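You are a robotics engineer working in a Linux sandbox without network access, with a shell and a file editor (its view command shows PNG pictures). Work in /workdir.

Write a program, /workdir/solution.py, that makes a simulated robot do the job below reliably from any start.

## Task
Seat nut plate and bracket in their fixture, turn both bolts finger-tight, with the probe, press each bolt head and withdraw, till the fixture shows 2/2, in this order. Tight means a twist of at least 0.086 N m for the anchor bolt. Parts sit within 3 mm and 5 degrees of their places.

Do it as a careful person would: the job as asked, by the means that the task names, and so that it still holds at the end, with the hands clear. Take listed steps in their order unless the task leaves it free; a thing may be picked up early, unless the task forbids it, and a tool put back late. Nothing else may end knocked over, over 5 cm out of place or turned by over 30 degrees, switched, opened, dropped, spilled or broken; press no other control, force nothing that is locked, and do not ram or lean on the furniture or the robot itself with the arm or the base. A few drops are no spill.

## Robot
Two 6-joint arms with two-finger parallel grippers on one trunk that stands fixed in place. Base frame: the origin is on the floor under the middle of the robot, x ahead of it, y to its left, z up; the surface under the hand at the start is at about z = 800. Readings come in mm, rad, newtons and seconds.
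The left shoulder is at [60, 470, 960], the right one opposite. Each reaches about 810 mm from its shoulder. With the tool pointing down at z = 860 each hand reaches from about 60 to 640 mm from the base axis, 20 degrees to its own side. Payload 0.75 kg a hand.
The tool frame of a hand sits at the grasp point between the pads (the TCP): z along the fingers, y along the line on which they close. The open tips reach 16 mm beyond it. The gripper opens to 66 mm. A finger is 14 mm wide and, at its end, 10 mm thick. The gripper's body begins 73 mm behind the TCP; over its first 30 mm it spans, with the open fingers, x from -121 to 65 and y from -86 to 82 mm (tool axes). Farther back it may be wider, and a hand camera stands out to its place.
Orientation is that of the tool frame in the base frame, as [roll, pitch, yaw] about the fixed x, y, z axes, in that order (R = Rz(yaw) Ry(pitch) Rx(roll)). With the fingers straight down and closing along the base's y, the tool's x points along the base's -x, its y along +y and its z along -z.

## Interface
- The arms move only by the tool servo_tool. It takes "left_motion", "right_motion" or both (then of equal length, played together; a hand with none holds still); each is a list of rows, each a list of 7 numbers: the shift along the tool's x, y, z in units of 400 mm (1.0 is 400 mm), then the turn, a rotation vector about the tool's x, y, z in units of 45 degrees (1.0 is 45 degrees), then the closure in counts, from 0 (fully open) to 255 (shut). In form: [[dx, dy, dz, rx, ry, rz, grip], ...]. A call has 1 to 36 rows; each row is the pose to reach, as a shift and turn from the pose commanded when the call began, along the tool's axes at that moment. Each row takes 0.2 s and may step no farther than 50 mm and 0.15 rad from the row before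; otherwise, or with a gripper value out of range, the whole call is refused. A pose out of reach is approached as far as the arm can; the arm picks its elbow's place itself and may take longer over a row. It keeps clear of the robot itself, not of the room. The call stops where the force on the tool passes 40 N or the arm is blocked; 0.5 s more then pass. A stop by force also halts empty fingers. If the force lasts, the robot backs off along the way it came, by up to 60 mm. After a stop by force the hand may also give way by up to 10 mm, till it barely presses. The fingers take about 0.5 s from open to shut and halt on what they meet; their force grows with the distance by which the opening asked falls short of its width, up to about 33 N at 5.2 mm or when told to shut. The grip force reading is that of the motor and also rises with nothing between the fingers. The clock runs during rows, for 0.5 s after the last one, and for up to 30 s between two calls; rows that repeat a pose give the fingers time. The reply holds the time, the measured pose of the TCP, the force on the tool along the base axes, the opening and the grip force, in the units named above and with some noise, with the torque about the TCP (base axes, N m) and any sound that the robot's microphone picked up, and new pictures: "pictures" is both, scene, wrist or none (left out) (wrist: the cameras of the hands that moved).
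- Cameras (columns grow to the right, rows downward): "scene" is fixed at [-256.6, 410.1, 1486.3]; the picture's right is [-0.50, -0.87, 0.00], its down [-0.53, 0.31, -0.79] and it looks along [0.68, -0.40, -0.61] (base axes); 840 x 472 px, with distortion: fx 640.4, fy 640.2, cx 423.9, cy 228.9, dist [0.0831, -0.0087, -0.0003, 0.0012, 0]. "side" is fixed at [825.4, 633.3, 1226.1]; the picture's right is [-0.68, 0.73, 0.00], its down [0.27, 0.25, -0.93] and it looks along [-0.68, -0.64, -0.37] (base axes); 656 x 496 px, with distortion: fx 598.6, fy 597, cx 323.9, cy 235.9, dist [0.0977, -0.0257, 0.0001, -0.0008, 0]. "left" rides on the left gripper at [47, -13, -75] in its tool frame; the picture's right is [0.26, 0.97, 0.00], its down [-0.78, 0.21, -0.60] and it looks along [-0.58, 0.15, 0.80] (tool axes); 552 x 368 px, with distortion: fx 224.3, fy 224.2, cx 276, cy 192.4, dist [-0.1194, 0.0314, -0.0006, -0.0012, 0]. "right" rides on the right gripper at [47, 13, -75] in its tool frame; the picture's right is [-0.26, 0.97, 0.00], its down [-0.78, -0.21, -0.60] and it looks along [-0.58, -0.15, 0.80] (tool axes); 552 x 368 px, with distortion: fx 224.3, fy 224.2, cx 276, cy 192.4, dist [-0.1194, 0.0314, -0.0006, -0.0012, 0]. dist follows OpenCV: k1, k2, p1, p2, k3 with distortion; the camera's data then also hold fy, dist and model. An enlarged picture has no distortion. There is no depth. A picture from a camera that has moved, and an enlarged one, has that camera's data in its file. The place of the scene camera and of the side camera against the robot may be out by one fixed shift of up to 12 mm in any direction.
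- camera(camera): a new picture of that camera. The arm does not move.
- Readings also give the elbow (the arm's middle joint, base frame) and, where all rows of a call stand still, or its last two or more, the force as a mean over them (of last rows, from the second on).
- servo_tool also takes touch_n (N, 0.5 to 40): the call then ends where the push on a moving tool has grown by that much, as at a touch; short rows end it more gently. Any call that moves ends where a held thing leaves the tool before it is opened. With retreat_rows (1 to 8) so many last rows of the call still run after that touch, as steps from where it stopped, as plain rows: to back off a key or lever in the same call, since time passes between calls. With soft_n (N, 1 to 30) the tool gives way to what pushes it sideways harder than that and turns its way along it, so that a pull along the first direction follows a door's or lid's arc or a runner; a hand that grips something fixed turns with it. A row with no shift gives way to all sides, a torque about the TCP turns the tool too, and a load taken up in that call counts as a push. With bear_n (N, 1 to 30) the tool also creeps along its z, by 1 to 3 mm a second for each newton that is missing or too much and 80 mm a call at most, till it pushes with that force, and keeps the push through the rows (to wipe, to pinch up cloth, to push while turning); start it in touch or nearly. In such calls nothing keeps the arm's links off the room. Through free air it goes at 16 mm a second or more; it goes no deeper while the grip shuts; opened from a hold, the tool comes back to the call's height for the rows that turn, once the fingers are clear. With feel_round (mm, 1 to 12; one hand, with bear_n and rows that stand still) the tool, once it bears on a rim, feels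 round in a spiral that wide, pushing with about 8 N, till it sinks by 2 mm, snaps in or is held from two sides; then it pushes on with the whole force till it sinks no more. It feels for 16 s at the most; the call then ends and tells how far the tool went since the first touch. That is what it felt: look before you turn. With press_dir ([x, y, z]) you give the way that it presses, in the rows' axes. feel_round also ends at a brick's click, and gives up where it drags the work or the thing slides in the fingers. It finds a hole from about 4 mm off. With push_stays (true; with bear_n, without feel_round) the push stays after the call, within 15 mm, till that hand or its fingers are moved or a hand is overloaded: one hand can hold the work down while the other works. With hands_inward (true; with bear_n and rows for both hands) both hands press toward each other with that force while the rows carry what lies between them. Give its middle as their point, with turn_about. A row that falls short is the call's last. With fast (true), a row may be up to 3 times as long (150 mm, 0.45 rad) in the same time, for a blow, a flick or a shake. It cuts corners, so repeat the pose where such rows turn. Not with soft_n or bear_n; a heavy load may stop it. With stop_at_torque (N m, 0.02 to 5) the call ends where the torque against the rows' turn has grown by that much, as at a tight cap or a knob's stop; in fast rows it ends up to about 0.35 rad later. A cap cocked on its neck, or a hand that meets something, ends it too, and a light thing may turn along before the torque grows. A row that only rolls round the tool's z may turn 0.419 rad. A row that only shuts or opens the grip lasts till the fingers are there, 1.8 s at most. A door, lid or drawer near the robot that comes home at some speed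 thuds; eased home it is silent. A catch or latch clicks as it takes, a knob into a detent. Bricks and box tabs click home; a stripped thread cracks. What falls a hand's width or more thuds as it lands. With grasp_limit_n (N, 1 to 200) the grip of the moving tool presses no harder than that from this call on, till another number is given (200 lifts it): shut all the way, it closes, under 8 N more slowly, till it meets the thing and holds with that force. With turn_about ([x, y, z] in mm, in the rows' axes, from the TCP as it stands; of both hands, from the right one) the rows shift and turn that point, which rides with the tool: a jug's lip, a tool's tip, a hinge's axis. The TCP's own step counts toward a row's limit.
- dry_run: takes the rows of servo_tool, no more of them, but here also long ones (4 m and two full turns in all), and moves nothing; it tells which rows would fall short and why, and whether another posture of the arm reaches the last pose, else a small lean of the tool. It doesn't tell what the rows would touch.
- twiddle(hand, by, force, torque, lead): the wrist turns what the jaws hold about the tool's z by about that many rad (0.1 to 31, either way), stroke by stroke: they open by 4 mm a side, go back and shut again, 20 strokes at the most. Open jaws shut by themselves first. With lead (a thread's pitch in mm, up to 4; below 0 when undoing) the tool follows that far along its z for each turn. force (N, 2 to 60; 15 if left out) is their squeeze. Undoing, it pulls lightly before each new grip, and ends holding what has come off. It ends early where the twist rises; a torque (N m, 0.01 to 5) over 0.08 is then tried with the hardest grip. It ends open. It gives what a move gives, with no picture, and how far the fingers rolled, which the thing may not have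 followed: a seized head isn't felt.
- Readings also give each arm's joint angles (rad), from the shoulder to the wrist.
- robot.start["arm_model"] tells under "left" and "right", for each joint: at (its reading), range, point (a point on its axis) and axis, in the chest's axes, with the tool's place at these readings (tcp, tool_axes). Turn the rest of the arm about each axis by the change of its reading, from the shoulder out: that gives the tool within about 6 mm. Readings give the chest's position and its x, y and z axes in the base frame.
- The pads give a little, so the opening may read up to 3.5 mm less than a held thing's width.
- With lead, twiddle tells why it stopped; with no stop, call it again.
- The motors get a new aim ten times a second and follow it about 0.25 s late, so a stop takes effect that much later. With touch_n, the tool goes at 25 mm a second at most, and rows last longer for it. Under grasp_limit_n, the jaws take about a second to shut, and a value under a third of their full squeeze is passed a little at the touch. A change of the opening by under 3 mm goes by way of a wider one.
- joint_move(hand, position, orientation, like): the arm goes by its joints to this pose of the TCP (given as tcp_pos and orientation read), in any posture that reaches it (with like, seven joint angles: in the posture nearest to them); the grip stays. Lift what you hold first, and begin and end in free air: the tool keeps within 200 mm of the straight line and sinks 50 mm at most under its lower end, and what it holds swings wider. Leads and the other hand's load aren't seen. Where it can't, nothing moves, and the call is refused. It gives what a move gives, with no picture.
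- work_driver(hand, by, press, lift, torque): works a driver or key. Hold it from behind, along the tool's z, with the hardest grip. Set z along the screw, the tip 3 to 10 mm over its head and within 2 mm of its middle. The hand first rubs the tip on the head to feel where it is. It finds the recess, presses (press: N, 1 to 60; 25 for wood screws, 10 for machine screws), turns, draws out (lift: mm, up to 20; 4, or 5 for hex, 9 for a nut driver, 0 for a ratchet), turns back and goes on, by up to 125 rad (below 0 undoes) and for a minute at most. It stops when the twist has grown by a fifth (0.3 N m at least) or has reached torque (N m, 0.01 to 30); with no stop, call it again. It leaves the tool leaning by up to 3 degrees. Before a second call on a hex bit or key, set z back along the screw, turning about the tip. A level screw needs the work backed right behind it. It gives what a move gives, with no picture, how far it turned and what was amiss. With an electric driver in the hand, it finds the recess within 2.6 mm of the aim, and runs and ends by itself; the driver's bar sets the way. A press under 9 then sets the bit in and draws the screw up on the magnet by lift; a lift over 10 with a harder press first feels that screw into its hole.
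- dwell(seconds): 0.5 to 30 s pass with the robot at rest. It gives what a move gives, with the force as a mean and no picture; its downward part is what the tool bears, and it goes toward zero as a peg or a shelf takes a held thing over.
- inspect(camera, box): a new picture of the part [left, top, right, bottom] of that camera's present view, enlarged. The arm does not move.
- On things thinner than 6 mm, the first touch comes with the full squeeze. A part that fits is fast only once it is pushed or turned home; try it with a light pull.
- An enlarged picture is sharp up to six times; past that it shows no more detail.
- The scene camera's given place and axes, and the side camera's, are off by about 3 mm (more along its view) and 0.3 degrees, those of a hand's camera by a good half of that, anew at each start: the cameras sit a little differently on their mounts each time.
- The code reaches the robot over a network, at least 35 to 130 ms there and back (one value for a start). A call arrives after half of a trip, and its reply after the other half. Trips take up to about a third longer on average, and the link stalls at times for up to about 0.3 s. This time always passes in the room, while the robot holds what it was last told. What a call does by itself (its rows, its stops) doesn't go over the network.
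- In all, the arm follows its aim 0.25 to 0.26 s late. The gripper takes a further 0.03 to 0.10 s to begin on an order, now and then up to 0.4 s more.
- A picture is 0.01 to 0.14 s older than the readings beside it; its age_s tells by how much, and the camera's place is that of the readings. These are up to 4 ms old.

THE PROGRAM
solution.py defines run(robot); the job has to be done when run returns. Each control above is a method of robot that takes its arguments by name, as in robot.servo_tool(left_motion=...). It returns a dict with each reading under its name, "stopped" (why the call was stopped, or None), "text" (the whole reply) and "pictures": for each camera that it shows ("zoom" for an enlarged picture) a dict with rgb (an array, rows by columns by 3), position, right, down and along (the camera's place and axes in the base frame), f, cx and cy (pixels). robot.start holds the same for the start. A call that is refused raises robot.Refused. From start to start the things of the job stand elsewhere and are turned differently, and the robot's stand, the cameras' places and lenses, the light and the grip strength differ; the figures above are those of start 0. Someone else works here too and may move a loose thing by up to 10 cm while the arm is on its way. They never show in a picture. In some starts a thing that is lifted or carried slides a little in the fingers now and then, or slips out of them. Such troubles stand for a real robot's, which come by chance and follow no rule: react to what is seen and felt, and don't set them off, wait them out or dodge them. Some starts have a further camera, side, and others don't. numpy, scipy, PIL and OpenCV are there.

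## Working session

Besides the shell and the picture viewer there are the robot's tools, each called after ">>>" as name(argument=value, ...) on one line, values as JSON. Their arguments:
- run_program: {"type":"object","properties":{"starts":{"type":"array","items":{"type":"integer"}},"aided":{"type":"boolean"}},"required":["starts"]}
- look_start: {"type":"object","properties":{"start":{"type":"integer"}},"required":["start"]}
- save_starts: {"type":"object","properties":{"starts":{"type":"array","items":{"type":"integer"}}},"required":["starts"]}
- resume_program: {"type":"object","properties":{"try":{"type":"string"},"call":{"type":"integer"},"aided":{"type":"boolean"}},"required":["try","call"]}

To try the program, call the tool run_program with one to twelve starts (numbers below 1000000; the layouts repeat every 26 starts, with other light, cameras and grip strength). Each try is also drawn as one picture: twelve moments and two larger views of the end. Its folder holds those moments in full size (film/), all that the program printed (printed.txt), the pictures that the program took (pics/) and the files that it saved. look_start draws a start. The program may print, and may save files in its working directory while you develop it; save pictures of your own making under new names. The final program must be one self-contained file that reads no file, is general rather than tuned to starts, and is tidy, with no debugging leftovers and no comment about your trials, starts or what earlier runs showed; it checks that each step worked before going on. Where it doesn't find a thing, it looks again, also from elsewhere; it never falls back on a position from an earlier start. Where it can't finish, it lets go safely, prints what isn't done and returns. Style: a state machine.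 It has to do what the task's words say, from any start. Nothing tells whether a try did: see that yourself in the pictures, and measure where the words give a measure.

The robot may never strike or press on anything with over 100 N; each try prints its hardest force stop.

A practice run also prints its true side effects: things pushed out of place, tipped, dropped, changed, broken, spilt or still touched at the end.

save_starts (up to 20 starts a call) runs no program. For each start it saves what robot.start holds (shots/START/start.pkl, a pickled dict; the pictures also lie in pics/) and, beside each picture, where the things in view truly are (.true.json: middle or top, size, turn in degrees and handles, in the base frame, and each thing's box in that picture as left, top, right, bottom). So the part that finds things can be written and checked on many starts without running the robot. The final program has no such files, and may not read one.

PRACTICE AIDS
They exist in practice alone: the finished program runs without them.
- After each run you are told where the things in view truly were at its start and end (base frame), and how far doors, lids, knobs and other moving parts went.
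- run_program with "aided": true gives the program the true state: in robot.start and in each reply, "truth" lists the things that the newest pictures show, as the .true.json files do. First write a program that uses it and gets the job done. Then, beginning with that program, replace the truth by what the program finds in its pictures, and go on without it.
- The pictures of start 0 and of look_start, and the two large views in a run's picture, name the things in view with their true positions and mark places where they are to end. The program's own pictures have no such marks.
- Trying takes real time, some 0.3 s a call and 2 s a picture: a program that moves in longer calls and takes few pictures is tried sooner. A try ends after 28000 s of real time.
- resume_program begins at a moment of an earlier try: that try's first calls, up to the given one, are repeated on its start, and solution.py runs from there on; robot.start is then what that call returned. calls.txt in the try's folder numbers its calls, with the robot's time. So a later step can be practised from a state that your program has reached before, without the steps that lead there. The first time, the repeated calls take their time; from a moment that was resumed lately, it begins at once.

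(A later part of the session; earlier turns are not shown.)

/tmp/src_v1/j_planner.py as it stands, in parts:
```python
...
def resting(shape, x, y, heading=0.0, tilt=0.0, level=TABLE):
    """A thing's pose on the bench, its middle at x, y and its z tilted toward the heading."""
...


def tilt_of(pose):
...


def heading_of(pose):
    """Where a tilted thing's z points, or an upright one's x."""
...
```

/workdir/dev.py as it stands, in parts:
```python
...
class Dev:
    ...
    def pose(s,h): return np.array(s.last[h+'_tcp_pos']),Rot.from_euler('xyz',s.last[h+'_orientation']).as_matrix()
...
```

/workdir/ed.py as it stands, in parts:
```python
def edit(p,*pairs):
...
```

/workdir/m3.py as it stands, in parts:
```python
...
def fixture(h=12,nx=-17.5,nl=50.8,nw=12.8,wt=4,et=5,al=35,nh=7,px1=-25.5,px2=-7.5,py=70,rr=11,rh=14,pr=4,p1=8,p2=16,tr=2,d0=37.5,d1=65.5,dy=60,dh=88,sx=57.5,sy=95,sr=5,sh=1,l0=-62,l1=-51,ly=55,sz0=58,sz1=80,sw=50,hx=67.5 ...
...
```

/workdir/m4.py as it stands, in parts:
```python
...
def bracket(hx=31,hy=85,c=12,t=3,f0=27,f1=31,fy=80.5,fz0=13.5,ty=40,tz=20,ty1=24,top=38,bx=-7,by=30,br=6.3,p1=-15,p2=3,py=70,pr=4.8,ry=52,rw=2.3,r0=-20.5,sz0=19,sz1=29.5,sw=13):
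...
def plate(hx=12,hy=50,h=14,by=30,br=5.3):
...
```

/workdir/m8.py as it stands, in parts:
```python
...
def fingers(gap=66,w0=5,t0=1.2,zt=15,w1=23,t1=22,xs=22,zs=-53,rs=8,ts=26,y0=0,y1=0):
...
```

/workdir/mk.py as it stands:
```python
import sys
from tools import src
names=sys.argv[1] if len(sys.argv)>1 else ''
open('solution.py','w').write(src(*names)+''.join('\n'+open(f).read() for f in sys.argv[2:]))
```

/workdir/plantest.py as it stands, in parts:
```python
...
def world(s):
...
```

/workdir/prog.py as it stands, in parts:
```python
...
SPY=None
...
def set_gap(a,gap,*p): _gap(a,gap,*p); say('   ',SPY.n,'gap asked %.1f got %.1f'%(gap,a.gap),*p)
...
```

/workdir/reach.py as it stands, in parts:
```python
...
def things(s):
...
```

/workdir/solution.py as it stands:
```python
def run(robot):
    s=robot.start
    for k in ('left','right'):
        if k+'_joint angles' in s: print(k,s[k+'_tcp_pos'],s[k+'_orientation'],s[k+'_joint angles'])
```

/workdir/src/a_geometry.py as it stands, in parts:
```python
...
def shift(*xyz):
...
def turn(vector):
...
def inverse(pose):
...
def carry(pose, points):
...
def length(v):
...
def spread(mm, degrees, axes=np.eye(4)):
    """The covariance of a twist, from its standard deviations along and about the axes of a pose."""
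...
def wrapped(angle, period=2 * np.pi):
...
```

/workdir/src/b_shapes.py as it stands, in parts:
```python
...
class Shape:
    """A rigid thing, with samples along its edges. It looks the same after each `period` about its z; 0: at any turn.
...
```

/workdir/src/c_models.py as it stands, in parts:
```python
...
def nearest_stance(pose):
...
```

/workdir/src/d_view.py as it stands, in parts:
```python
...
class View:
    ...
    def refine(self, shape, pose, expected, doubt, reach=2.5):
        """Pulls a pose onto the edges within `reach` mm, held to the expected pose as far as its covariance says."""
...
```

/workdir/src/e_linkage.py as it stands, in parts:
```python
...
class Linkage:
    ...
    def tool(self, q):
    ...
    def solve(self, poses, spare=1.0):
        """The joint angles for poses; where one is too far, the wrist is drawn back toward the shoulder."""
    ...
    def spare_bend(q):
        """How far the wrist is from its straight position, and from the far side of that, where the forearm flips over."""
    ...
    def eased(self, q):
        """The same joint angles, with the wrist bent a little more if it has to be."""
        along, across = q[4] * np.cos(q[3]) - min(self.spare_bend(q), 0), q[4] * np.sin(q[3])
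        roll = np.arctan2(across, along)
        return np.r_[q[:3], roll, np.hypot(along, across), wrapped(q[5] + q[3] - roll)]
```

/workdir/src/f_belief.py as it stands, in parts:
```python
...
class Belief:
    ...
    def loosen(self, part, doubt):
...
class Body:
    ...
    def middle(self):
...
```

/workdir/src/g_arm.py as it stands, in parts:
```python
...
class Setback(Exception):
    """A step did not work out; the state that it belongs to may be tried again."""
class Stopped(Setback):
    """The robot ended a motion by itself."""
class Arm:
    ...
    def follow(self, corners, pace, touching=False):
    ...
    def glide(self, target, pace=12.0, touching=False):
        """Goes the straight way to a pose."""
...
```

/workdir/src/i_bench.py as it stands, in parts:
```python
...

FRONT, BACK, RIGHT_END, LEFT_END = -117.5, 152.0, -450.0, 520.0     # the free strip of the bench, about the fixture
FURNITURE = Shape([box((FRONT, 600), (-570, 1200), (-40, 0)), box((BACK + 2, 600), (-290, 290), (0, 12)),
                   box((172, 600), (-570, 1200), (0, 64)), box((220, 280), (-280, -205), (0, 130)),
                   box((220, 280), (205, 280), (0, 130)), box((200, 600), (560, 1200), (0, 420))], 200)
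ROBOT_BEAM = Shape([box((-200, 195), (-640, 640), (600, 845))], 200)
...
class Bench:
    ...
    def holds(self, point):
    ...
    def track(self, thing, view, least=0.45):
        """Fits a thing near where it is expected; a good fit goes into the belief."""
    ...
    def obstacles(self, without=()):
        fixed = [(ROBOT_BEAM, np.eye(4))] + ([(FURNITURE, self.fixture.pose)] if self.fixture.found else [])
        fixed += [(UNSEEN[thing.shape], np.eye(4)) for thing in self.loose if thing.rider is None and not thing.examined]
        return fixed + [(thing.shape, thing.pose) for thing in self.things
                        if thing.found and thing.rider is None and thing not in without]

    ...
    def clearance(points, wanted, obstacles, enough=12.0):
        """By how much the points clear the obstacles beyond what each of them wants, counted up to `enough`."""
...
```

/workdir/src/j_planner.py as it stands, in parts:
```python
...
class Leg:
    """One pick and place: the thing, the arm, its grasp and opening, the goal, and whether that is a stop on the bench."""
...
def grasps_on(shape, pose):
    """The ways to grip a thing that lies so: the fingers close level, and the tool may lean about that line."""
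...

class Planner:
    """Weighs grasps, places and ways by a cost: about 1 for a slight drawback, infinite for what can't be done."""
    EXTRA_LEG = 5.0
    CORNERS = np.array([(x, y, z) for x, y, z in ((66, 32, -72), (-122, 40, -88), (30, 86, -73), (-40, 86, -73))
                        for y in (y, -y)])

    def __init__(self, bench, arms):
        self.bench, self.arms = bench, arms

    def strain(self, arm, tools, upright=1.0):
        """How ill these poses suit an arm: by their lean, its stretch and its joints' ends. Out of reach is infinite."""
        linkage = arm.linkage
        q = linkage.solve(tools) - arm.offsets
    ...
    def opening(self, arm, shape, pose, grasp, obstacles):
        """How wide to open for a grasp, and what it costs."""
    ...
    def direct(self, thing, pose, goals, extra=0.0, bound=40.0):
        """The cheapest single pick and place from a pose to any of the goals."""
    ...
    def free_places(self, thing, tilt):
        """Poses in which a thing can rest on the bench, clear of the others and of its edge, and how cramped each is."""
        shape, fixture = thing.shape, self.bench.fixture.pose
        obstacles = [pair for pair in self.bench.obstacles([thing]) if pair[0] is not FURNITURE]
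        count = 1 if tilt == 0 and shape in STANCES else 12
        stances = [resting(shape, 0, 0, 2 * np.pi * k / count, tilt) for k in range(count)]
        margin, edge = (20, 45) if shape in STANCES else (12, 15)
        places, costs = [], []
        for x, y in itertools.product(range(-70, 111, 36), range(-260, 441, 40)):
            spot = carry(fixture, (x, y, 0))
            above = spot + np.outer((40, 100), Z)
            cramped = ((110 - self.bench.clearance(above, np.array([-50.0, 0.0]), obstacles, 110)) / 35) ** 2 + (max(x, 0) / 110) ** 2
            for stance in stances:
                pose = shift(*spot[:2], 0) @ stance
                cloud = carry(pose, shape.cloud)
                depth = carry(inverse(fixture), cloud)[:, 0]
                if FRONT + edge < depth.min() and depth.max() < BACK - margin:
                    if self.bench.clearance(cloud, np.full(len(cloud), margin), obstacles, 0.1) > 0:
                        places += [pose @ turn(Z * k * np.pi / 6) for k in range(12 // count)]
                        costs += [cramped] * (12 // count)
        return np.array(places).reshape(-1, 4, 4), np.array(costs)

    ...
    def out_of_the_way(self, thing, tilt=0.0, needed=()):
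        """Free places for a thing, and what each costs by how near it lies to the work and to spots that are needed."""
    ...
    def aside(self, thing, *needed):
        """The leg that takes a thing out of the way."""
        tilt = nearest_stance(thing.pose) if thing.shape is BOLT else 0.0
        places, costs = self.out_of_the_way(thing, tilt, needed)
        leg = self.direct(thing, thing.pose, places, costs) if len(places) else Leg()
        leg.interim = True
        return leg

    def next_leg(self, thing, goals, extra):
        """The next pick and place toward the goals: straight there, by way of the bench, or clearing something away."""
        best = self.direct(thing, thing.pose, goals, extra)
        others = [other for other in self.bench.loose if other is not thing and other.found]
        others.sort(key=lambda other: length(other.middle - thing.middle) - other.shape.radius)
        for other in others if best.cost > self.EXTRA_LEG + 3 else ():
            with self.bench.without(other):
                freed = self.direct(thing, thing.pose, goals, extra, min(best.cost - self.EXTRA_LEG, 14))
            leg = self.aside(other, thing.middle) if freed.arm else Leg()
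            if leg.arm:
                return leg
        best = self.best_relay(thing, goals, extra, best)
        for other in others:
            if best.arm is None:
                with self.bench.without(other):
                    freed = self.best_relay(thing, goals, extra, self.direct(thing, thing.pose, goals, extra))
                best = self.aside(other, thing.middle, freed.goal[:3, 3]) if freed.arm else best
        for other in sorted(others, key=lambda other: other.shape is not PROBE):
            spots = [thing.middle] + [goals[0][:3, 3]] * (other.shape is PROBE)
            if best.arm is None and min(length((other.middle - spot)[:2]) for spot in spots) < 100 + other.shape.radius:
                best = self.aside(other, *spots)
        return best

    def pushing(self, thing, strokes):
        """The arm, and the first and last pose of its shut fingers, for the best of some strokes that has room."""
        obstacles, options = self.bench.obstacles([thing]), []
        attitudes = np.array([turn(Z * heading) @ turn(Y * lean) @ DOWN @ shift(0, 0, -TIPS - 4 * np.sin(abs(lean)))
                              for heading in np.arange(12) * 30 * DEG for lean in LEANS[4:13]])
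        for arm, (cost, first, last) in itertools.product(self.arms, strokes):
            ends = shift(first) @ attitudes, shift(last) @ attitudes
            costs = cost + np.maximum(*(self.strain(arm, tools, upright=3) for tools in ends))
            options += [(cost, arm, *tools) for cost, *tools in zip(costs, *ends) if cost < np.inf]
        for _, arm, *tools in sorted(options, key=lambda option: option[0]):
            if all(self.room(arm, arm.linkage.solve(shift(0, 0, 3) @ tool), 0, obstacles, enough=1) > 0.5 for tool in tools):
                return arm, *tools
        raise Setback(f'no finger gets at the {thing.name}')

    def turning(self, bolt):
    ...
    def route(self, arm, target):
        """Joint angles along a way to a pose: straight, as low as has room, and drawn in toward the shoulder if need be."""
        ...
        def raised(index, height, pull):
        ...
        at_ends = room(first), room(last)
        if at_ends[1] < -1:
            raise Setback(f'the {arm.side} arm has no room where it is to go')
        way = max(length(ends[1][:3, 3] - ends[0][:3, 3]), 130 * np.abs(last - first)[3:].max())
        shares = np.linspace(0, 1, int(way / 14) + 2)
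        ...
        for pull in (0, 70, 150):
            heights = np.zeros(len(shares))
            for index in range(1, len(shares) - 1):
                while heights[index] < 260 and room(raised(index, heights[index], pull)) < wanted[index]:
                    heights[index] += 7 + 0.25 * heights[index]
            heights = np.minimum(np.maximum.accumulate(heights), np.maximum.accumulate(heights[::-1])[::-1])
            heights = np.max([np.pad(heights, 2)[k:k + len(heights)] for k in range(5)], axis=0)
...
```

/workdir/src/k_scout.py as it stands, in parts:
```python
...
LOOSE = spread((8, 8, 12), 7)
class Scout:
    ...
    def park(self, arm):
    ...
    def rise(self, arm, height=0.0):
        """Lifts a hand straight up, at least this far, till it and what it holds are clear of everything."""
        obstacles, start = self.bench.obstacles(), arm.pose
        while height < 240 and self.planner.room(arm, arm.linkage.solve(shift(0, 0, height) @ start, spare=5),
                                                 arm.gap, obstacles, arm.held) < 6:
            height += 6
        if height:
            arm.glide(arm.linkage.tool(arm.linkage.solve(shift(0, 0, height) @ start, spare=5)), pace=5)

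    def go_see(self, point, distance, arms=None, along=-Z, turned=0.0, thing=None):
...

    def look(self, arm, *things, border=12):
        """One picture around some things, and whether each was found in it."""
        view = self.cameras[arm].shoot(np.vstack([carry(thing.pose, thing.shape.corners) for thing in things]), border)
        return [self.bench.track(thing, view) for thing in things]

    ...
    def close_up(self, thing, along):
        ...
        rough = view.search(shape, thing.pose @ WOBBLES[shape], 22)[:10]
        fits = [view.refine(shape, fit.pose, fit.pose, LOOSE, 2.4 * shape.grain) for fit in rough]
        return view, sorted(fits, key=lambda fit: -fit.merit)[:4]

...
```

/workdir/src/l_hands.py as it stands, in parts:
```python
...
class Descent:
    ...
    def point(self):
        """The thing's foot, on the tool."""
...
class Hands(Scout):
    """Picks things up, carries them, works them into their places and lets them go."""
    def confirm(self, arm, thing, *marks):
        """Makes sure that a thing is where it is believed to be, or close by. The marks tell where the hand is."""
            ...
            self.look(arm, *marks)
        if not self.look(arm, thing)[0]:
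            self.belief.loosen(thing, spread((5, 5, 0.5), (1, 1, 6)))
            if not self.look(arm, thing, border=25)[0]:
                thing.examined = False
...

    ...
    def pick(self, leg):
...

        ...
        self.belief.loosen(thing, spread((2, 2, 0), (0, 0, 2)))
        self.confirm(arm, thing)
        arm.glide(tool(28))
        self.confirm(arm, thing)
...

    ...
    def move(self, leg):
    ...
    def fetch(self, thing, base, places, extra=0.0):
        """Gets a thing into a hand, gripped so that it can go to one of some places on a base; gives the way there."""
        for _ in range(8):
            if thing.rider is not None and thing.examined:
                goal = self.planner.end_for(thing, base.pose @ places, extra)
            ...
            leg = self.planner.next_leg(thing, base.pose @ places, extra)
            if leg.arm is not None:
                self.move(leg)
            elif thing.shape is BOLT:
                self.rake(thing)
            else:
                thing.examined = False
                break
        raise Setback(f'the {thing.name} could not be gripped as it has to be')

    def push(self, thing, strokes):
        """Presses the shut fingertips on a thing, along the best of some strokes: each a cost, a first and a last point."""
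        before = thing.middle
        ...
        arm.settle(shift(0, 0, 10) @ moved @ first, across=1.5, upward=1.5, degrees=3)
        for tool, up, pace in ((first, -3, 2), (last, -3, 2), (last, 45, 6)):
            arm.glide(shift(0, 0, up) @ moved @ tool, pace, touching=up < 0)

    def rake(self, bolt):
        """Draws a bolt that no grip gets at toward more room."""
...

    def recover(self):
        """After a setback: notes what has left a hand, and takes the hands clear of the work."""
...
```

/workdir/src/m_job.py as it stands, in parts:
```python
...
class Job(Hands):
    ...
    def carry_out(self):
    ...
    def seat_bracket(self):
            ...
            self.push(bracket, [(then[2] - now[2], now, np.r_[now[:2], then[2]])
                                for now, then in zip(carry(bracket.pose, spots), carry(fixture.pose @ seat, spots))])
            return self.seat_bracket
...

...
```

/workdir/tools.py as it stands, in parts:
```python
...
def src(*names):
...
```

```bash
cd /workdir; python - <<'E'
from reach import things
import numpy as np, collections
R=collections.defaultdict(list)
for s in range(40):
    T=things(s); f=[x for x in T if x['name']=='bracket fixture']
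    if not f: continue
    f=np.array(f[0]['centre'])
    for x in T: R[x['name']].append(np.array(x['centre'])-f)
for k,v in R.items(): v=np.array(v); print(k,v.min(0)[:2],v.max(0)[:2])
E
sed -n 1,60p runs/037_start60/log.txt | grep -v " fit " | cut -c1-190; cat src/b_shapes.py | sed -n 40,113p
```

```text
anchor bolt [-111. -312.] [147. 150.]
anchor bracket [-48. 158.] [120. 353.]
bolt block [ -53. -238.] [ -43. -190.]
bracket fixture [0. 0.] [0. 0.]
left nest clamp [247. 240.] [248. 241.]
nut plate [-113.  -87.] [110. 323.]
probe [ -96. -303.] [139. 144.]
right bench drawer [ 32. -40.] [ 33. -40.]
right nest clamp [ 247. -241.] [ 248. -241.]
seat pan [271.   0.] [272.   0.]
shop rag [  15. -432.] [  16. -432.]
alignment pin [187. 310.] [188. 345.]
flange bolt [187. 425.] [223. 470.]
battery charger [ 302. -480.] [ 303. -480.]
battery charger cord [ 352. -515.] [ 352. -515.]
battery charger plug [ 382. -520.] [ 382. -520.]
battery pack [ 342. -370.] [ 343. -370.]
MODE 60 rake /workdir/runs/037_start60
STATE survey 0 0 min
    1 TRUTHNEW nut plate [464.0, 53.0, 807.0] -68.0 0
    1 TRUTHNEW anchor bracket [439.0, 385.0, 819.0] -122.0 0
    1 TRUTHNEW anchor bolt [347.0, -28.0, 813.0] 18.0 0
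    1 TRUTHNEW anchor bolt [311.0, -172.0, 813.0] 66.0 0
    1 TRUTHNEW probe [365.0, -121.0, 890.0] 139.0 0
    1 TRUTHNEW bolt block [305.0, -50.0, 811.0] -90.0 0
   CALIB right 0.9799098495579905
   fixture candidate [366.41 128.73 800.  ] 0.5570006786079084 1.0
   CALIB left 0.9732582398269699
   SCAN probe [([363, -120, 889], 0.83, 0.89), ([366, -124, 891], 0.47, 0.89), ([430, -282, 848], 0.34, 0.31)]
    36 EXAM probe 1 here [0.72, 0.72, 0.72, 0.72] both -0.21 
    38 EXAM probe 2 here [0.74, 0.74, 0.74, 0.74] both 0.73 [ 364.  -118.5  891.3] tilt 0.3
LOCATED probe [ 365.1 -118.7  890. ] tilt 0.1 TRUE ([365.0, -121.0, 890.0], 139.0, 0) 8 calls 82s
   SCAN holder [([415, -48, 827], 0.88, 1.0), ([415, -48, 828], 0.88, 1.0), ([415, -48, 827], 0.84, 1.0), ([415, -48, 828], 0.84, 1.0), ([423, 360, 816], 0.4, 1.0)]
    40 EXAM holder 1 here [0.89, 0.89, 0.89, 0.89] both -0.21 
    42 EXAM holder 2 here [0.82, 0.82, 0.82, 0.82] both 0.85 [413.8 -47.3 830.8] tilt 0.4
LOCATED holder [413.9 -47.8 829.2] tilt 0.2 TRUE None 4 calls 86s
   SCAN block [([304, -46, 810], 0.97, 1.0), ([304, -46, 810], 0.97, 1.0), ([516, 212, 839], 0.43, 1.0), ([515, 161, 841], 0.43, 1.0), ([515, 159, 841], 0.43, 1.0)]
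    44 EXAM block 1 here [0.94, 0.94, 0.94, 0.93] both -0.21 
    46 EXAM block 2 here [0.89, 0.89, 0.89, 0.27] both -0.21 
    48 EXAM block 3 here [0.92, 0.92, 0.92, 0.92] both -0.21 
    51 EXAM block 4 here [0.95, 0.95, 0.95, 0.95] both 0.91 [305.4 -47.2 809.5] tilt 0.5
LOCATED block [304.9 -46.4 810.9] tilt 0.2 TRUE ([305.0, -50.0, 811.0], -90.0, 0) 9 calls 102s
   SCAN bracket [([436, 389, 823], 0.72, 0.94), ([436, 389, 822], 0.72, 0.94), ([436, 389, 823], 0.71, 0.94), ([436, 389, 822], 0.71, 0.94), ([407, 346, 817], 0.39, 1.0)]
    53 EXAM bracket 1 here [0.77, 0.77, 0.77, 0.76] both -0.21 
    55 EXAM bracket 2 here [0.7, 0.7, 0.7, 0.7] both 0.72 [433.4 388.8 820.2] tilt 1.1
LOCATED bracket [432.6 388.8 819. ] tilt 0.2 TRUE ([439.0, 385.0, 819.0], -122.0, 0) 4 calls 168s
   SCAN nut plate [([510, 380, 824], 0.44, 1.0), ([530, 588, 791], 0.43, 0.85), ([513, 168, 827], 0.43, 1.0), ([513, 214, 825], 0.43, 1.0), ([517, 169, 823], 0.42, 1.0)]
    57 EXAM nut plate 1 here [0.48, 0.47, 0.46, 0.46] both -0.21 
    59 EXAM nut plate 2 here [0.46, 0.46, 0.42, 0.42] both 0.35 [496.9 379.2 821. ] tilt 83.0
    61 EXAM nut plate 1 here [0.58, 0.58, 0.58, 0.58] both -0.21 
    63 EXAM nut plate 2 here [0.55, 0.55, 0.5, 0.48] both 0.27 [522.4 601.5 865.5] tilt 64.9
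    65 EXAM nut plate 3 here [0.52, 0.52, 0.52, 0.52] both 0.31 [516.4 597.4 847.4] tilt 49.3
    66 servo_tool TEXT ['left hand out of reach, approached as far as the arm can: row 11 (row 11: joint 5 at its end (1 is at the shoulder); short by 35.0 mm and 0.035 rad)']
SETBACK the left arm is held up
STATE survey 67 12 min
    68 gap asked 66.0 got 66.0
    69 servo_tool TEXT ['left hand out of reach, approached as far as the arm can: row 1 (row 1: joint 5 at its end (1 is at the shoulder); short by 50.0 mm and 0.14 rad)']
    72 gap asked 66.0 got 66.1
    87 EXAM nut plate 1 here [0.58, 0.58, 0.58, 0.58] both -0.21 
    89 EXAM nut plate 2 here [0.47, 0.47, 0.45, 0.42] both 0.36 [520.8 606.8 863. ] tilt 64.7
    91 EXAM nut plate 3 here [0.52, 0.51, 0.51, 0.5] both 0.36 [520.8 606.8 863. ] tilt 64.7
    92 servo_tool TEXT ['left hand out of reach, approached as far as the arm can: row 11 (row 11: joint 5 at its end (1 is at the shoulder); short by 40.0 mm and 0.035 rad)']
SETBACK the left arm is held up
STATE survey 93 15 min
    94 gap asked 66.0 got 66.0
    95 servo_tool TEXT ['left hand out of reach, approached as far as the arm can: row 1 (row 1: joint 5 at its end (1 is at the shoulder); short by 44.0 mm and 0.105 rad)']
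    98 gap asked 66.0 got 66.1
                                      length(b - a) / count, self.creases and bend < 0.8, self.dark])
        return np.array(rows)


def box(x, y, z, **kind):
    return Solid(list(itertools.product(sorted(x), sorted(y), sorted(z))), **kind)


def prism(outline, z, **kind):
    return Solid([(x, y, level) for x, y in outline for level in z], **kind)


def lathe(profile, at=(0, 0), sides=28, **kind):
    """A solid of revolution from (radius, height) pairs."""
    angles = np.arange(sides) * 2 * np.pi / sides
    return Solid([(at[0] + r * np.cos(a), at[1] + r * np.sin(a), z) for r, z in profile for a in angles], **kind)


def disc(radius, z, at=(0, 0), **kind):
    return lathe([(radius, z - 0.05), (radius, z + 0.05)], at, sides=16, mark=True, **kind)


def rounded(half_x, half_y, radius):
    arc = np.linspace(0, np.pi / 2, 4)
    return [(sx * (half_x - radius + radius * np.cos(a)), sy * (half_y - radius + radius * np.sin(a)))
            for sx in (-1, 1) for sy in (-1, 1) for a in arc]


class Shape:
    """A rigid thing, with samples along its edges. It looks the same after each `period` about its z; 0: at any turn.

    A coloured one has a tint: weights for red, green and blue that tell it from grey.
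    """

    def __init__(self, solids, step, period=2 * np.pi, tint=None):
        self.solids = [solid for solid in solids if not solid.mark]
        self.corners = np.vstack([solid.corners for solid in self.solids])
        self.low, self.high = self.corners.min(axis=0), self.corners.max(axis=0)
        self.middle, self.radius = (self.low + self.high) / 2, length(self.high - self.low) / 2
        self.period, self.tint, self.grain = period, tint, float(np.clip(self.radius / 35, 0.6, 2))
        kept = []
        for solid in solids:
            rows = solid.edge_samples(step)
            point, first, second = rows[:, :3], rows[:, 6:9], rows[:, 9:12]
            others = [other for other in self.solids if other is not solid]
            if solid.mark:
                rows = rows[~self.covers(others, point + 0.3 * (first + second))]
            elif others:
                a, b, both = (self.covers(others, point + 0.2 * v) for v in (first - second, second - first, first + second))
                rows = rows[~((a | b) & ~both | a & b)]
            kept.append(rows)
        self.edges = np.vstack(kept)
        self.cloud = self.edges[np.unique(np.round(self.edges[:, :3] / 7), axis=0, return_index=True)[1], :3]

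    @staticmethod
    def covers(solids, points):
        return np.any([solid.distance(points) < 0 for solid in solids], axis=0)

    def hides(self, eye, points, margin=-0.15):
        return np.any([solid.hides(eye, points, margin) for solid in self.solids], axis=0)

    def distance(self, points):
        return np.min([solid.distance(points) for solid in self.solids], axis=0)

    def visible_edges(self, eye):
        """Points, tangents, outward directions, lengths and darkness of the edges that face the eye."""
        edges = self.edges
        sight = eye - edges[:, :3]
        first, second = (edges[:, 6:9] * sight).sum(axis=1) > 0, (edges[:, 9:12] * sight).sum(axis=1) > 0
        outline = first != second
        keep = outline | first & second & (edges[:, 13] > 0)
        keep[keep] = ~self.hides(eye, edges[keep, :3])
        edges = edges[keep]
        return edges[:, :3], edges[:, 3:6], edges[:, 6:9] + edges[:, 9:12], edges[:, 12], edges[:, 14] * outline[keep]
```

```bash
cd /workdir; cp -r src src_041; python - <<'E'
from ed import edit
edit('e_linkage.py',
('''        """The same joint angles, with the wrist bent a little more if it has to be."""
        along, across = q[4] * np.cos(q[3]) - min(self.spare_bend(q), 0), q[4] * np.sin(q[3])
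        roll = np.arctan2(across, along)
        return np.r_[q[:3], roll, np.hypot(along, across), wrapped(q[5] + q[3] - roll)]''',
'''        """The same joint angles, but short of the joints' ends, and with the wrist bent a little more if it has to be."""
        along, across = q[4] * np.cos(q[3]) - min(self.spare_bend(q), 0), q[4] * np.sin(q[3])
        roll = np.arctan2(across, along)
        inner = np.clip(np.r_[q[:3], roll, np.hypot(along, across)], self.low[:5] + 0.13, self.high[:5] - 0.13)
        return np.r_[inner, wrapped(q[5] + q[3] - roll)]'''))
edit('i_bench.py',
('FRONT, BACK, RIGHT_END, LEFT_END = -117.5, 152.0, -450.0, 520.0     # the free strip of the bench, about the fixture\nFURNITURE = Shape([box((FRONT, 600), (-570, 1200), (-40, 0)), box((BACK + 2, 600), (-290, 290), (0, 12)),\n                   box((172, 600), (-570, 1200), (0, 64)), box((220, 280), (-280, -205), (0, 130)),\n                   box((220, 280), (205, 280), (0, 130)), box((200, 600), (560, 1200), (0, 420))], 200)',
 'FRONT, BACK, RIGHT_END, LEFT_END = -117.5, 152.0, -450.0, 490.0     # the free strip of the bench, about the fixture\nBENCH_TOP = Shape([box((FRONT, 600), (-570, 1200), (-40, 0))], 200)\nFURNITURE = Shape([box((BACK + 2, 600), (-290, 290), (0, 12)), box((172, 600), (-570, 1200), (0, 64)),\n                   box((220, 280), (-280, -205), (0, 130)), box((220, 280), (205, 280), (0, 130)),\n                   box((200, 600), (560, 1200), (0, 420))], 200)'),
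("[(FURNITURE, self.fixture.pose)] if self.fixture.found else [])","[(BENCH_TOP, self.fixture.pose), (FURNITURE, self.fixture.pose)] * self.fixture.found)") if False else
("        fixed = [(ROBOT_BEAM, np.eye(4))] + ([(FURNITURE, self.fixture.pose)] if self.fixture.found else [])\n",
 "        fixed = [(ROBOT_BEAM, np.eye(4))] + [(shape, self.fixture.pose) for shape in (BENCH_TOP, FURNITURE) if self.fixture.found]\n"))
edit('j_planner.py',
('''class Planner:
''','''def least_lift(room_at, wanted, lifts):
    """The first of some lifts that gives the wanted room, or else the first that comes about as near to it as any."""
    most, best = -np.inf, None
    for lift in lifts:
        room = room_at(lift)
        if room >= wanted:
            return lift
        if room > most + 0.5:
            most, best = room, lift
    return best


class Planner:
'''),
("if pair[0] is not FURNITURE]","if pair[0] not in (BENCH_TOP, FURNITURE)]"),
("range(-260, 441, 40)","range(-260, 421, 40)"),
('''        """The leg that takes a thing out of the way."""
        tilt = nearest_stance(thing.pose) if thing.shape is BOLT else 0.0
        places, costs = self.out_of_the_way(thing, tilt, needed)
        leg = self.direct(thing, thing.pose, places, costs) if len(places) else Leg()
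        leg.interim = True
        return leg
''','''        """The leg that takes a thing farther from some spots that are needed."""
        tilt = nearest_stance(thing.pose) if thing.shape is BOLT else 0.0
        places, costs = self.out_of_the_way(thing, tilt, needed)
        apart = np.min([np.linalg.norm(np.r_[[thing.pose], places][:, :2, 3] - spot[:2], axis=1) for spot in needed], axis=0)
        farther = apart[1:] > apart[0] + 20
        leg = self.direct(thing, thing.pose, places[farther], costs[farther]) if farther.any() else Leg()
        leg.interim = True
        return leg

    def wedged(self, thing):
        """Whether no grip would get at a thing even with the other loose things gone."""
        obstacles = self.bench.obstacles(self.bench.loose)
        return not any(self.strain(arm, thing.pose @ grasp.hold) < 30 and self.opening(arm, thing.shape, thing.pose, grasp, obstacles)[1]
                       for grasp in grasps_on(thing.shape, thing.pose) for arm in self.arms)
'''),
('''        best = self.direct(thing, thing.pose, goals, extra)
        others =''','''        if self.wedged(thing):
            return Leg()
        best = self.direct(thing, thing.pose, goals, extra)
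        others ='''),
('''            heights = np.zeros(len(shares))
            for index in range(1, len(shares) - 1):
                while heights[index] < 260 and room(raised(index, heights[index], pull)) < wanted[index]:
                    heights[index] += 7 + 0.25 * heights[index]
''','''            heights = np.zeros(len(shares))
            for index in range(1, len(shares) - 1):
                heights[index] = least_lift(lambda height: room(raised(index, height, pull)), wanted[index], self.LIFTS)
'''),
('''    EXTRA_LEG = 5.0
''','''    EXTRA_LEG = 5.0
    LIFTS = 28 * (1.25 ** np.arange(12) - 1)
'''))
edit('k_scout.py',
('''        obstacles, start = self.bench.obstacles(), arm.pose
        while height < 240 and self.planner.room(arm, arm.linkage.solve(shift(0, 0, height) @ start, spare=5),
                                                 arm.gap, obstacles, arm.held) < 6:
            height += 6
        if height:
            arm.glide(arm.linkage.tool(arm.linkage.solve(shift(0, 0, height) @ start, spare=5)), pace=5)
''','''        obstacles, linkage = self.bench.obstacles(), arm.linkage

        def lifted(lift):
            return linkage.eased(linkage.solve(shift(0, 0, lift) @ arm.pose, spare=5))
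        height = least_lift(lambda lift: self.planner.room(arm, lifted(lift), arm.gap, obstacles, arm.held), 6, np.arange(height, 240, 6))
        if height:
            arm.glide(linkage.tool(lifted(height)), pace=5)
'''),
('''        fits = [view.refine(shape, fit.pose, fit.pose, LOOSE, 2.4 * shape.grain) for fit in rough]
        return view, sorted(fits, key=lambda fit: -fit.merit)[:4]''',
'''        fits = [view.refine(shape, fit.pose, fit.pose, LOOSE, 2.4 * shape.grain) for fit in rough]
        return view, sorted((fit for fit in fits if self.bench.holds(carry(fit.pose, shape.middle))), key=lambda fit: -fit.merit)[:4]'''),
('''    def look(self, arm, *things, border=12):''','''    def look(self, arm, *things, border=12, least=0.45):'''),
('''        return [self.bench.track(thing, view) for thing in things]''','''        return [self.bench.track(thing, view, least) for thing in things]'''))
edit('l_hands.py',
('''        if not self.look(arm, thing)[0]:
            self.belief.loosen(thing, spread((5, 5, 0.5), (1, 1, 6)))
            if not self.look(arm, thing, border=25)[0]:''',
'''        least = 0.38 if tilt_of(thing.pose) > 20 * DEG and thing.shape is BOLT else 0.45       # its thread blurs its outline
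        if not self.look(arm, thing, least=least)[0]:
            self.belief.loosen(thing, spread((5, 5, 0.5), (1, 1, 6)))
            if not self.look(arm, thing, border=25, least=least)[0]:'''),
('''        for _ in range(8):
            if thing.rider''','''        for _ in range(10):
            if thing.rider'''),
('''            elif thing.shape is BOLT:
                self.rake(thing)''','''            elif thing.middle[2] < TABLE + 60:
                self.rake(thing)'''),
('''    def push(self, thing, strokes):
        """Presses the shut fingertips on a thing, along the best of some strokes: each a cost, a first and a last point."""''',
'''    def push(self, thing, strokes, press):
        """Presses the shut fingertips on a thing, along the best of some strokes: each a cost, a first and a last point."""'''),
('''        self.confirm(arm, thing)
        moved, thing.examined''','''        self.look(arm, thing)
        moved, thing.examined'''),
("((first, -3, 2), (last, -3, 2), (last, 45, 6))","((first, -press, 2), (last, -press, 2), (last, 45, 6))"),
)
s=open('src/l_hands.py').read()
a=s.index('    def rake('); b=s.index('    def recover(')
s=s[:a]+'''    def rake(self, thing):
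        """Draws a thing that no grip gets at toward more room."""
        bench, back = self.bench, inverse(self.bench.fixture.pose)
        cloud, obstacles = carry(thing.pose, thing.shape.cloud), [pair for pair in bench.obstacles([thing]) if pair[0] is not BENCH_TOP]
        top = carry(thing.pose, (-4, 0, SHEET)) if thing.shape is BRACKET else cloud[cloud[:, 2] > cloud[:, 2].max() - 1.5].mean(axis=0)

        def room(points):
            return bench.clearance(np.atleast_2d(points), np.zeros(len(np.atleast_2d(points))), obstacles, 35)
        strokes = []
        for pull in (carry(turn(Z * heading), (32 + thing.shape.radius / 5) * X) for heading in np.arange(12) * 30 * DEG):
            on_bench = carry(back, thing.middle + pull)[0] > FRONT + 35 or pull[0] > 0
            if on_bench and min(room(cloud + share * pull + Z) for share in (0.2, 0.4, 0.6)) > min(room(cloud + Z), 0) - 1:
                rooms = [room(point + share * pull) for point in cloud[::len(cloud) // 12] for share in (0.4, 1)]
                toppling = pull @ thing.pose[:3, 2] * (thing.shape is PLATE)
                strokes.append((toppling - np.mean(rooms), top, top + pull))
        self.push(thing, strokes, 6)

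'''+s[b:]
open('src/l_hands.py','w').write(s)
edit('m_job.py',("carry(fixture.pose @ seat, spots))])","carry(fixture.pose @ seat, spots))], 3)"))
E
grep -n "FURNITURE" src/*.py *.py | grep -v "^solution" | cut -c1-150; ls runs/037_start66/*.pkl; time python pt5.py runs/037_start66/leg1[0-9]*.pkl
```

```text
src/i_bench.py:7:FURNITURE = Shape([box((BACK + 2, 600), (-290, 290), (0, 12)), box((172, 600), (-570, 1200), (0, 64)),
src/i_bench.py:155:        fixed = [(ROBOT_BEAM, np.eye(4))] + [(shape, self.fixture.pose) for shape in (BENCH_TOP, FURNITURE) if self.fixture.found]
src/j_planner.py:172:        obstacles = [pair for pair in self.bench.obstacles([thing]) if pair[0] not in (BENCH_TOP, FURNITURE)]
cover.py:13:            cl=carry(t.pose,BOLT.cloud); c=b.clearance(cl,np.zeros(len(cl)),[o for o in b.obstacles([t]) if o[0] is not FURNITURE],40)
pt2.py:13:NM={FIXTURE:'fix',LOADED_FIXTURE:'fixL',PLATE:'plate',BRACKET:'bracket',BOLT:'bolt',PROBE:'probe',HOLDER:'holder',BLOCK:'block',FURNITURE:'f
test12.py:36:            room=lambda p: b.clearance((t.middle+p*1.3)[None],np.zeros(1),[o for o in b.obstacles([t]) if o[0] is not FURNITURE],60)-2*ma
runs/037_start66/leg113.pkl
runs/037_start66/leg138.pkl
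runs/037_start66/leg176.pkl
runs/037_start66/leg206.pkl
runs/037_start66/leg239.pkl
runs/037_start66/leg270.pkl
runs/037_start66/leg298.pkl
runs/037_start66/leg327.pkl
runs/037_start66/leg356.pkl
runs/037_start66/leg387.pkl
runs/037_start66/leg418.pkl
runs/037_start66/leg446.pkl
runs/037_start66/leg478.pkl
runs/037_start66/leg504.pkl
runs/037_start66/leg530.pkl
runs/037_start66/leg556.pkl
runs/037_start66/leg582.pkl
runs/037_start66/leg613.pkl
runs/037_start66/leg636.pkl
runs/037_start66/leg664.pkl
runs/037_start66/leg113.pkl nut plate left 0.3 False spare 316.0 162.0 158.0 1sTraceback (most recent call last):
  File "/workdir/pt5.py", line 13, in <module>
    leg=P.next_leg(t,goals,extra); L=leg.arm.linkage
                                     ^^^^^^^^^^^^^^^
AttributeError: 'NoneType' object has no attribute 'linkage'

real	0m7.896s
user	0m7.097s
sys	0m0.287s
```

```bash
cd /workdir; python - <<'E'
from ed import edit
edit('j_planner.py',
('''        for other in sorted(others, key=lambda other: other.shape is not PROBE):
            spots = [thing.middle] + [goals[0][:3, 3]] * (other.shape is PROBE)
            if best.arm is None and min(length((other.middle - spot)[:2]) for spot in spots) < 100 + other.shape.radius:
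                best = self.aside(other, *spots)
        return best
''','''        return best if best.arm else self.clearing(thing, goals)

    def clearing(self, thing, goals):
        """A leg that takes away any one of a thing's neighbours."""
        for other in sorted(self.bench.loose, key=lambda other: other.shape is not PROBE):
            spots = [thing.middle] + [goals[0][:3, 3]] * (other.shape is PROBE)
            if other is not thing and min(length((other.middle - spot)[:2]) for spot in spots) < 100 + other.shape.radius:
                leg = self.aside(other, *spots)
                if leg.arm:
                    return leg
        return Leg()
'''),
('''        raise Setback(f'no finger gets at the {thing.name}')
''','''        return None, None, None
'''))
edit('l_hands.py',
('''            if leg.arm is not None:
                self.move(leg)
            elif thing.middle[2] < TABLE + 60:
                self.rake(thing)
            else:
                thing.examined = False
                break
''','''            if leg.arm is None and thing.middle[2] < TABLE + 60 and self.rake(thing):
                continue
            leg = leg if leg.arm else self.planner.clearing(thing, base.pose @ places)
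            if leg.arm is None:
                thing.examined = False
                break
            self.move(leg)
'''),
('''        """Presses the shut fingertips on a thing, along the best of some strokes: each a cost, a first and a last point."""
        before = thing.middle
        arm, first, last = self.planner.pushing(thing, strokes)
''','''        """Presses the shut fingertips on a thing along the best of some strokes, if any has room; tells whether one had."""
        before = thing.middle
        arm, first, last = self.planner.pushing(thing, strokes)
        if arm is None:
            return False
'''),
('''pace, touching=up < 0)
''','''pace, touching=up < 0)
        return True
'''),
("        self.push(thing, strokes, 6)","        return self.push(thing, strokes, 6)"))
edit('j_planner.py',('''        """The arm, and the first and last pose of its shut fingers, for the best of some strokes that has room."""''',
'''        """Of some strokes, each a cost and two points, the best that has room: the arm, and two poses of its shut fingers."""'''))
E
cat > cov2.py <<'E'
from plantest import *
exec(src('k','l'))
def say(*a): pass
rng=np.random.default_rng(int(sys.argv[1])); kind=sys.argv[2]
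class H:
    def push(s,t,strokes,press):
        arm,f,l=s.planner.pushing(t,strokes)
        if arm is None: return False
        d=(l-f)[:3,3]*{PLATE:.6,BRACKET:.25,BOLT:.4}[t.shape]; s.log.append('r(%d,%d)'%tuple(d[:2])); t.local=shift(d[0],d[1],0)@t.pose; return True
N=0;bad=0
while N<int(sys.argv[3]):
    s=int(rng.integers(26)); b,P=world(s); F=b.fixture.pose
    if not all(t.found for t in b.things): continue
    t={'N':b.plate,'B':b.bracket,'b':b.bolts[0]}[kind]
    if kind!='N': b.plate.local=F@shift(NEST_X,0,DECK); b.loose.remove(b.plate)
    if kind=='b': b.bracket.local=F@shift(BRACKET_X,0,REST); b.loose.remove(b.bracket); b.fixture.shape=LOADED_FIXTURE
    goal=carry(F,(NEST_X,0,0)); p=t.middle+(goal-t.middle)*rng.uniform(.1,1)+rng.normal(0,25,3)
    tilt=rng.choice([66,112,112,180])*DEG if kind=='b' else 0
    level=TABLE
    for level in (TABLE,TABLE+DECK,TABLE+REST+SHEET)[:3 if kind=='b' else 1]:
        pose=resting(t.shape,p[0],p[1],rng.uniform(0,6.28),tilt,level); cl=carry(pose,t.shape.cloud)
        obs=[o for o in b.obstacles([t]) if o[0] is not BENCH_TOP]
        c=b.clearance(cl+.6*Z,np.zeros(len(cl)),obs,40)
        if c>0: break
    if c<=0 or not b.holds(carry(pose,t.shape.middle)) or c>25: continue
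    if level>TABLE and b.clearance(cl-Z,np.zeros(len(cl)),obs,40)>0: continue
    if t.shape is not BOLT and any(b.clearance(carry(o[1],o[0].cloud),np.zeros(len(o[0].cloud)),[(t.shape,pose)],1)<0 for o in obs if o[0] in (BOLT,PROBE,BLOCK,PLATE)): continue
    t.local=pose; N+=1; h=H(); h.bench=b; h.planner=P; h.log=[]; t0=time.time(); at=carry(inverse(F),t.middle)
    for k in range(6):
        if not P.wedged(t): h.log.append('ok'); break
        if not Hands.rake(h,t): h.log.append('NOPUSH'); break
    if h.log!=['ok']: print(s,kind,at,'tilt %d lvl %d head %d'%(tilt/DEG,level-TABLE,heading_of(pose)/DEG),'c %.1f'%c,h.log,'%.0fs'%(time.time()-t0),flush=True)
    bad+=h.log[-1]!='ok'
print(kind,'bad',bad,'of',N)
E
(timeout 500 python cov2.py 1 N 30; timeout 200 python cov2.py 1 B 20) > v/c1.txt 2>&1 & timeout 560 python cov2.py 2 b 60 > v/c2.txt 2>&1; wait; cat v/c1.txt v/c2.txt
```

```text
N bad 0 of 30
B bad 0 of 20
15 b [   0. -116.   12.] tilt 112 lvl 0 head -173 c 2.5 ['r(0,-14)', 'ok'] 1s
4 b [-54. -12.  21.] tilt 66 lvl 12 head -33 c 0.7 ['r(-7,-12)', 'r(-7,12)', 'ok'] 3s
7 b [ 32. -69.  25.] tilt 180 lvl 12 head 56 c 0.6 ['NOPUSH'] 9s
17 b [ -1. 105.  21.] tilt 66 lvl 12 head -43 c 1.5 ['r(0,14)', 'ok'] 1s
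17 b [ 7. 64. 38.] tilt 66 lvl 28 head -123 c 0.7 ['r(0,14)', 'ok'] 1s
b bad 1 of 60
```

```bash
cd /workdir; cat > test13.py <<'E'
import os
class Trial(Job):
    DROP=None
    def travel(self,arm,target):
        if arm.held is not None and self.DROP and self.DROP[0] in arm.held.name and length(target[:3,3]-arm.pose[:3,3])>90:
            share,self.DROP=self.DROP[1],None
            for other in self.arms:
                if other is not arm: self.park(other)
            path=self.planner.route(arm,target); arm.follow(path[:max(2,int(share*len(path)))],14)
            say('FORCED DROP',arm.held.name,arm.held.middle)
            arm.set_gap(arm.gap+12); arm.glide(arm.pose@shift(0,0,-10),pace=10); arm.set_gap(0)
            raise Stopped('forced drop')
        Job.travel(self,arm,target)
def test(robot):
    s=int(os.getcwd().split('start')[-1]) if 'start' in os.getcwd() else -1
    j=Trial(robot); j.DROP=DROPS.get(s); say('MODE',s,j.DROP); j.carry_out(); say('END',SPY.n)
DROPS={59:('plate',.85),60:('bracket',.7),62:('bolt',.9),78:('plate',.65),68:('bracket',.9),69:('bolt',.75),75:('probe',.6),76:('bracket',.5),77:('plate',.95)}
MAXSET,MAXMIN=7,100
E
python mk.py abcdefghijklm prog.py test13.py; python -c "import ast;ast.parse(open('solution.py').read())"
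```

```text
(no output)
```

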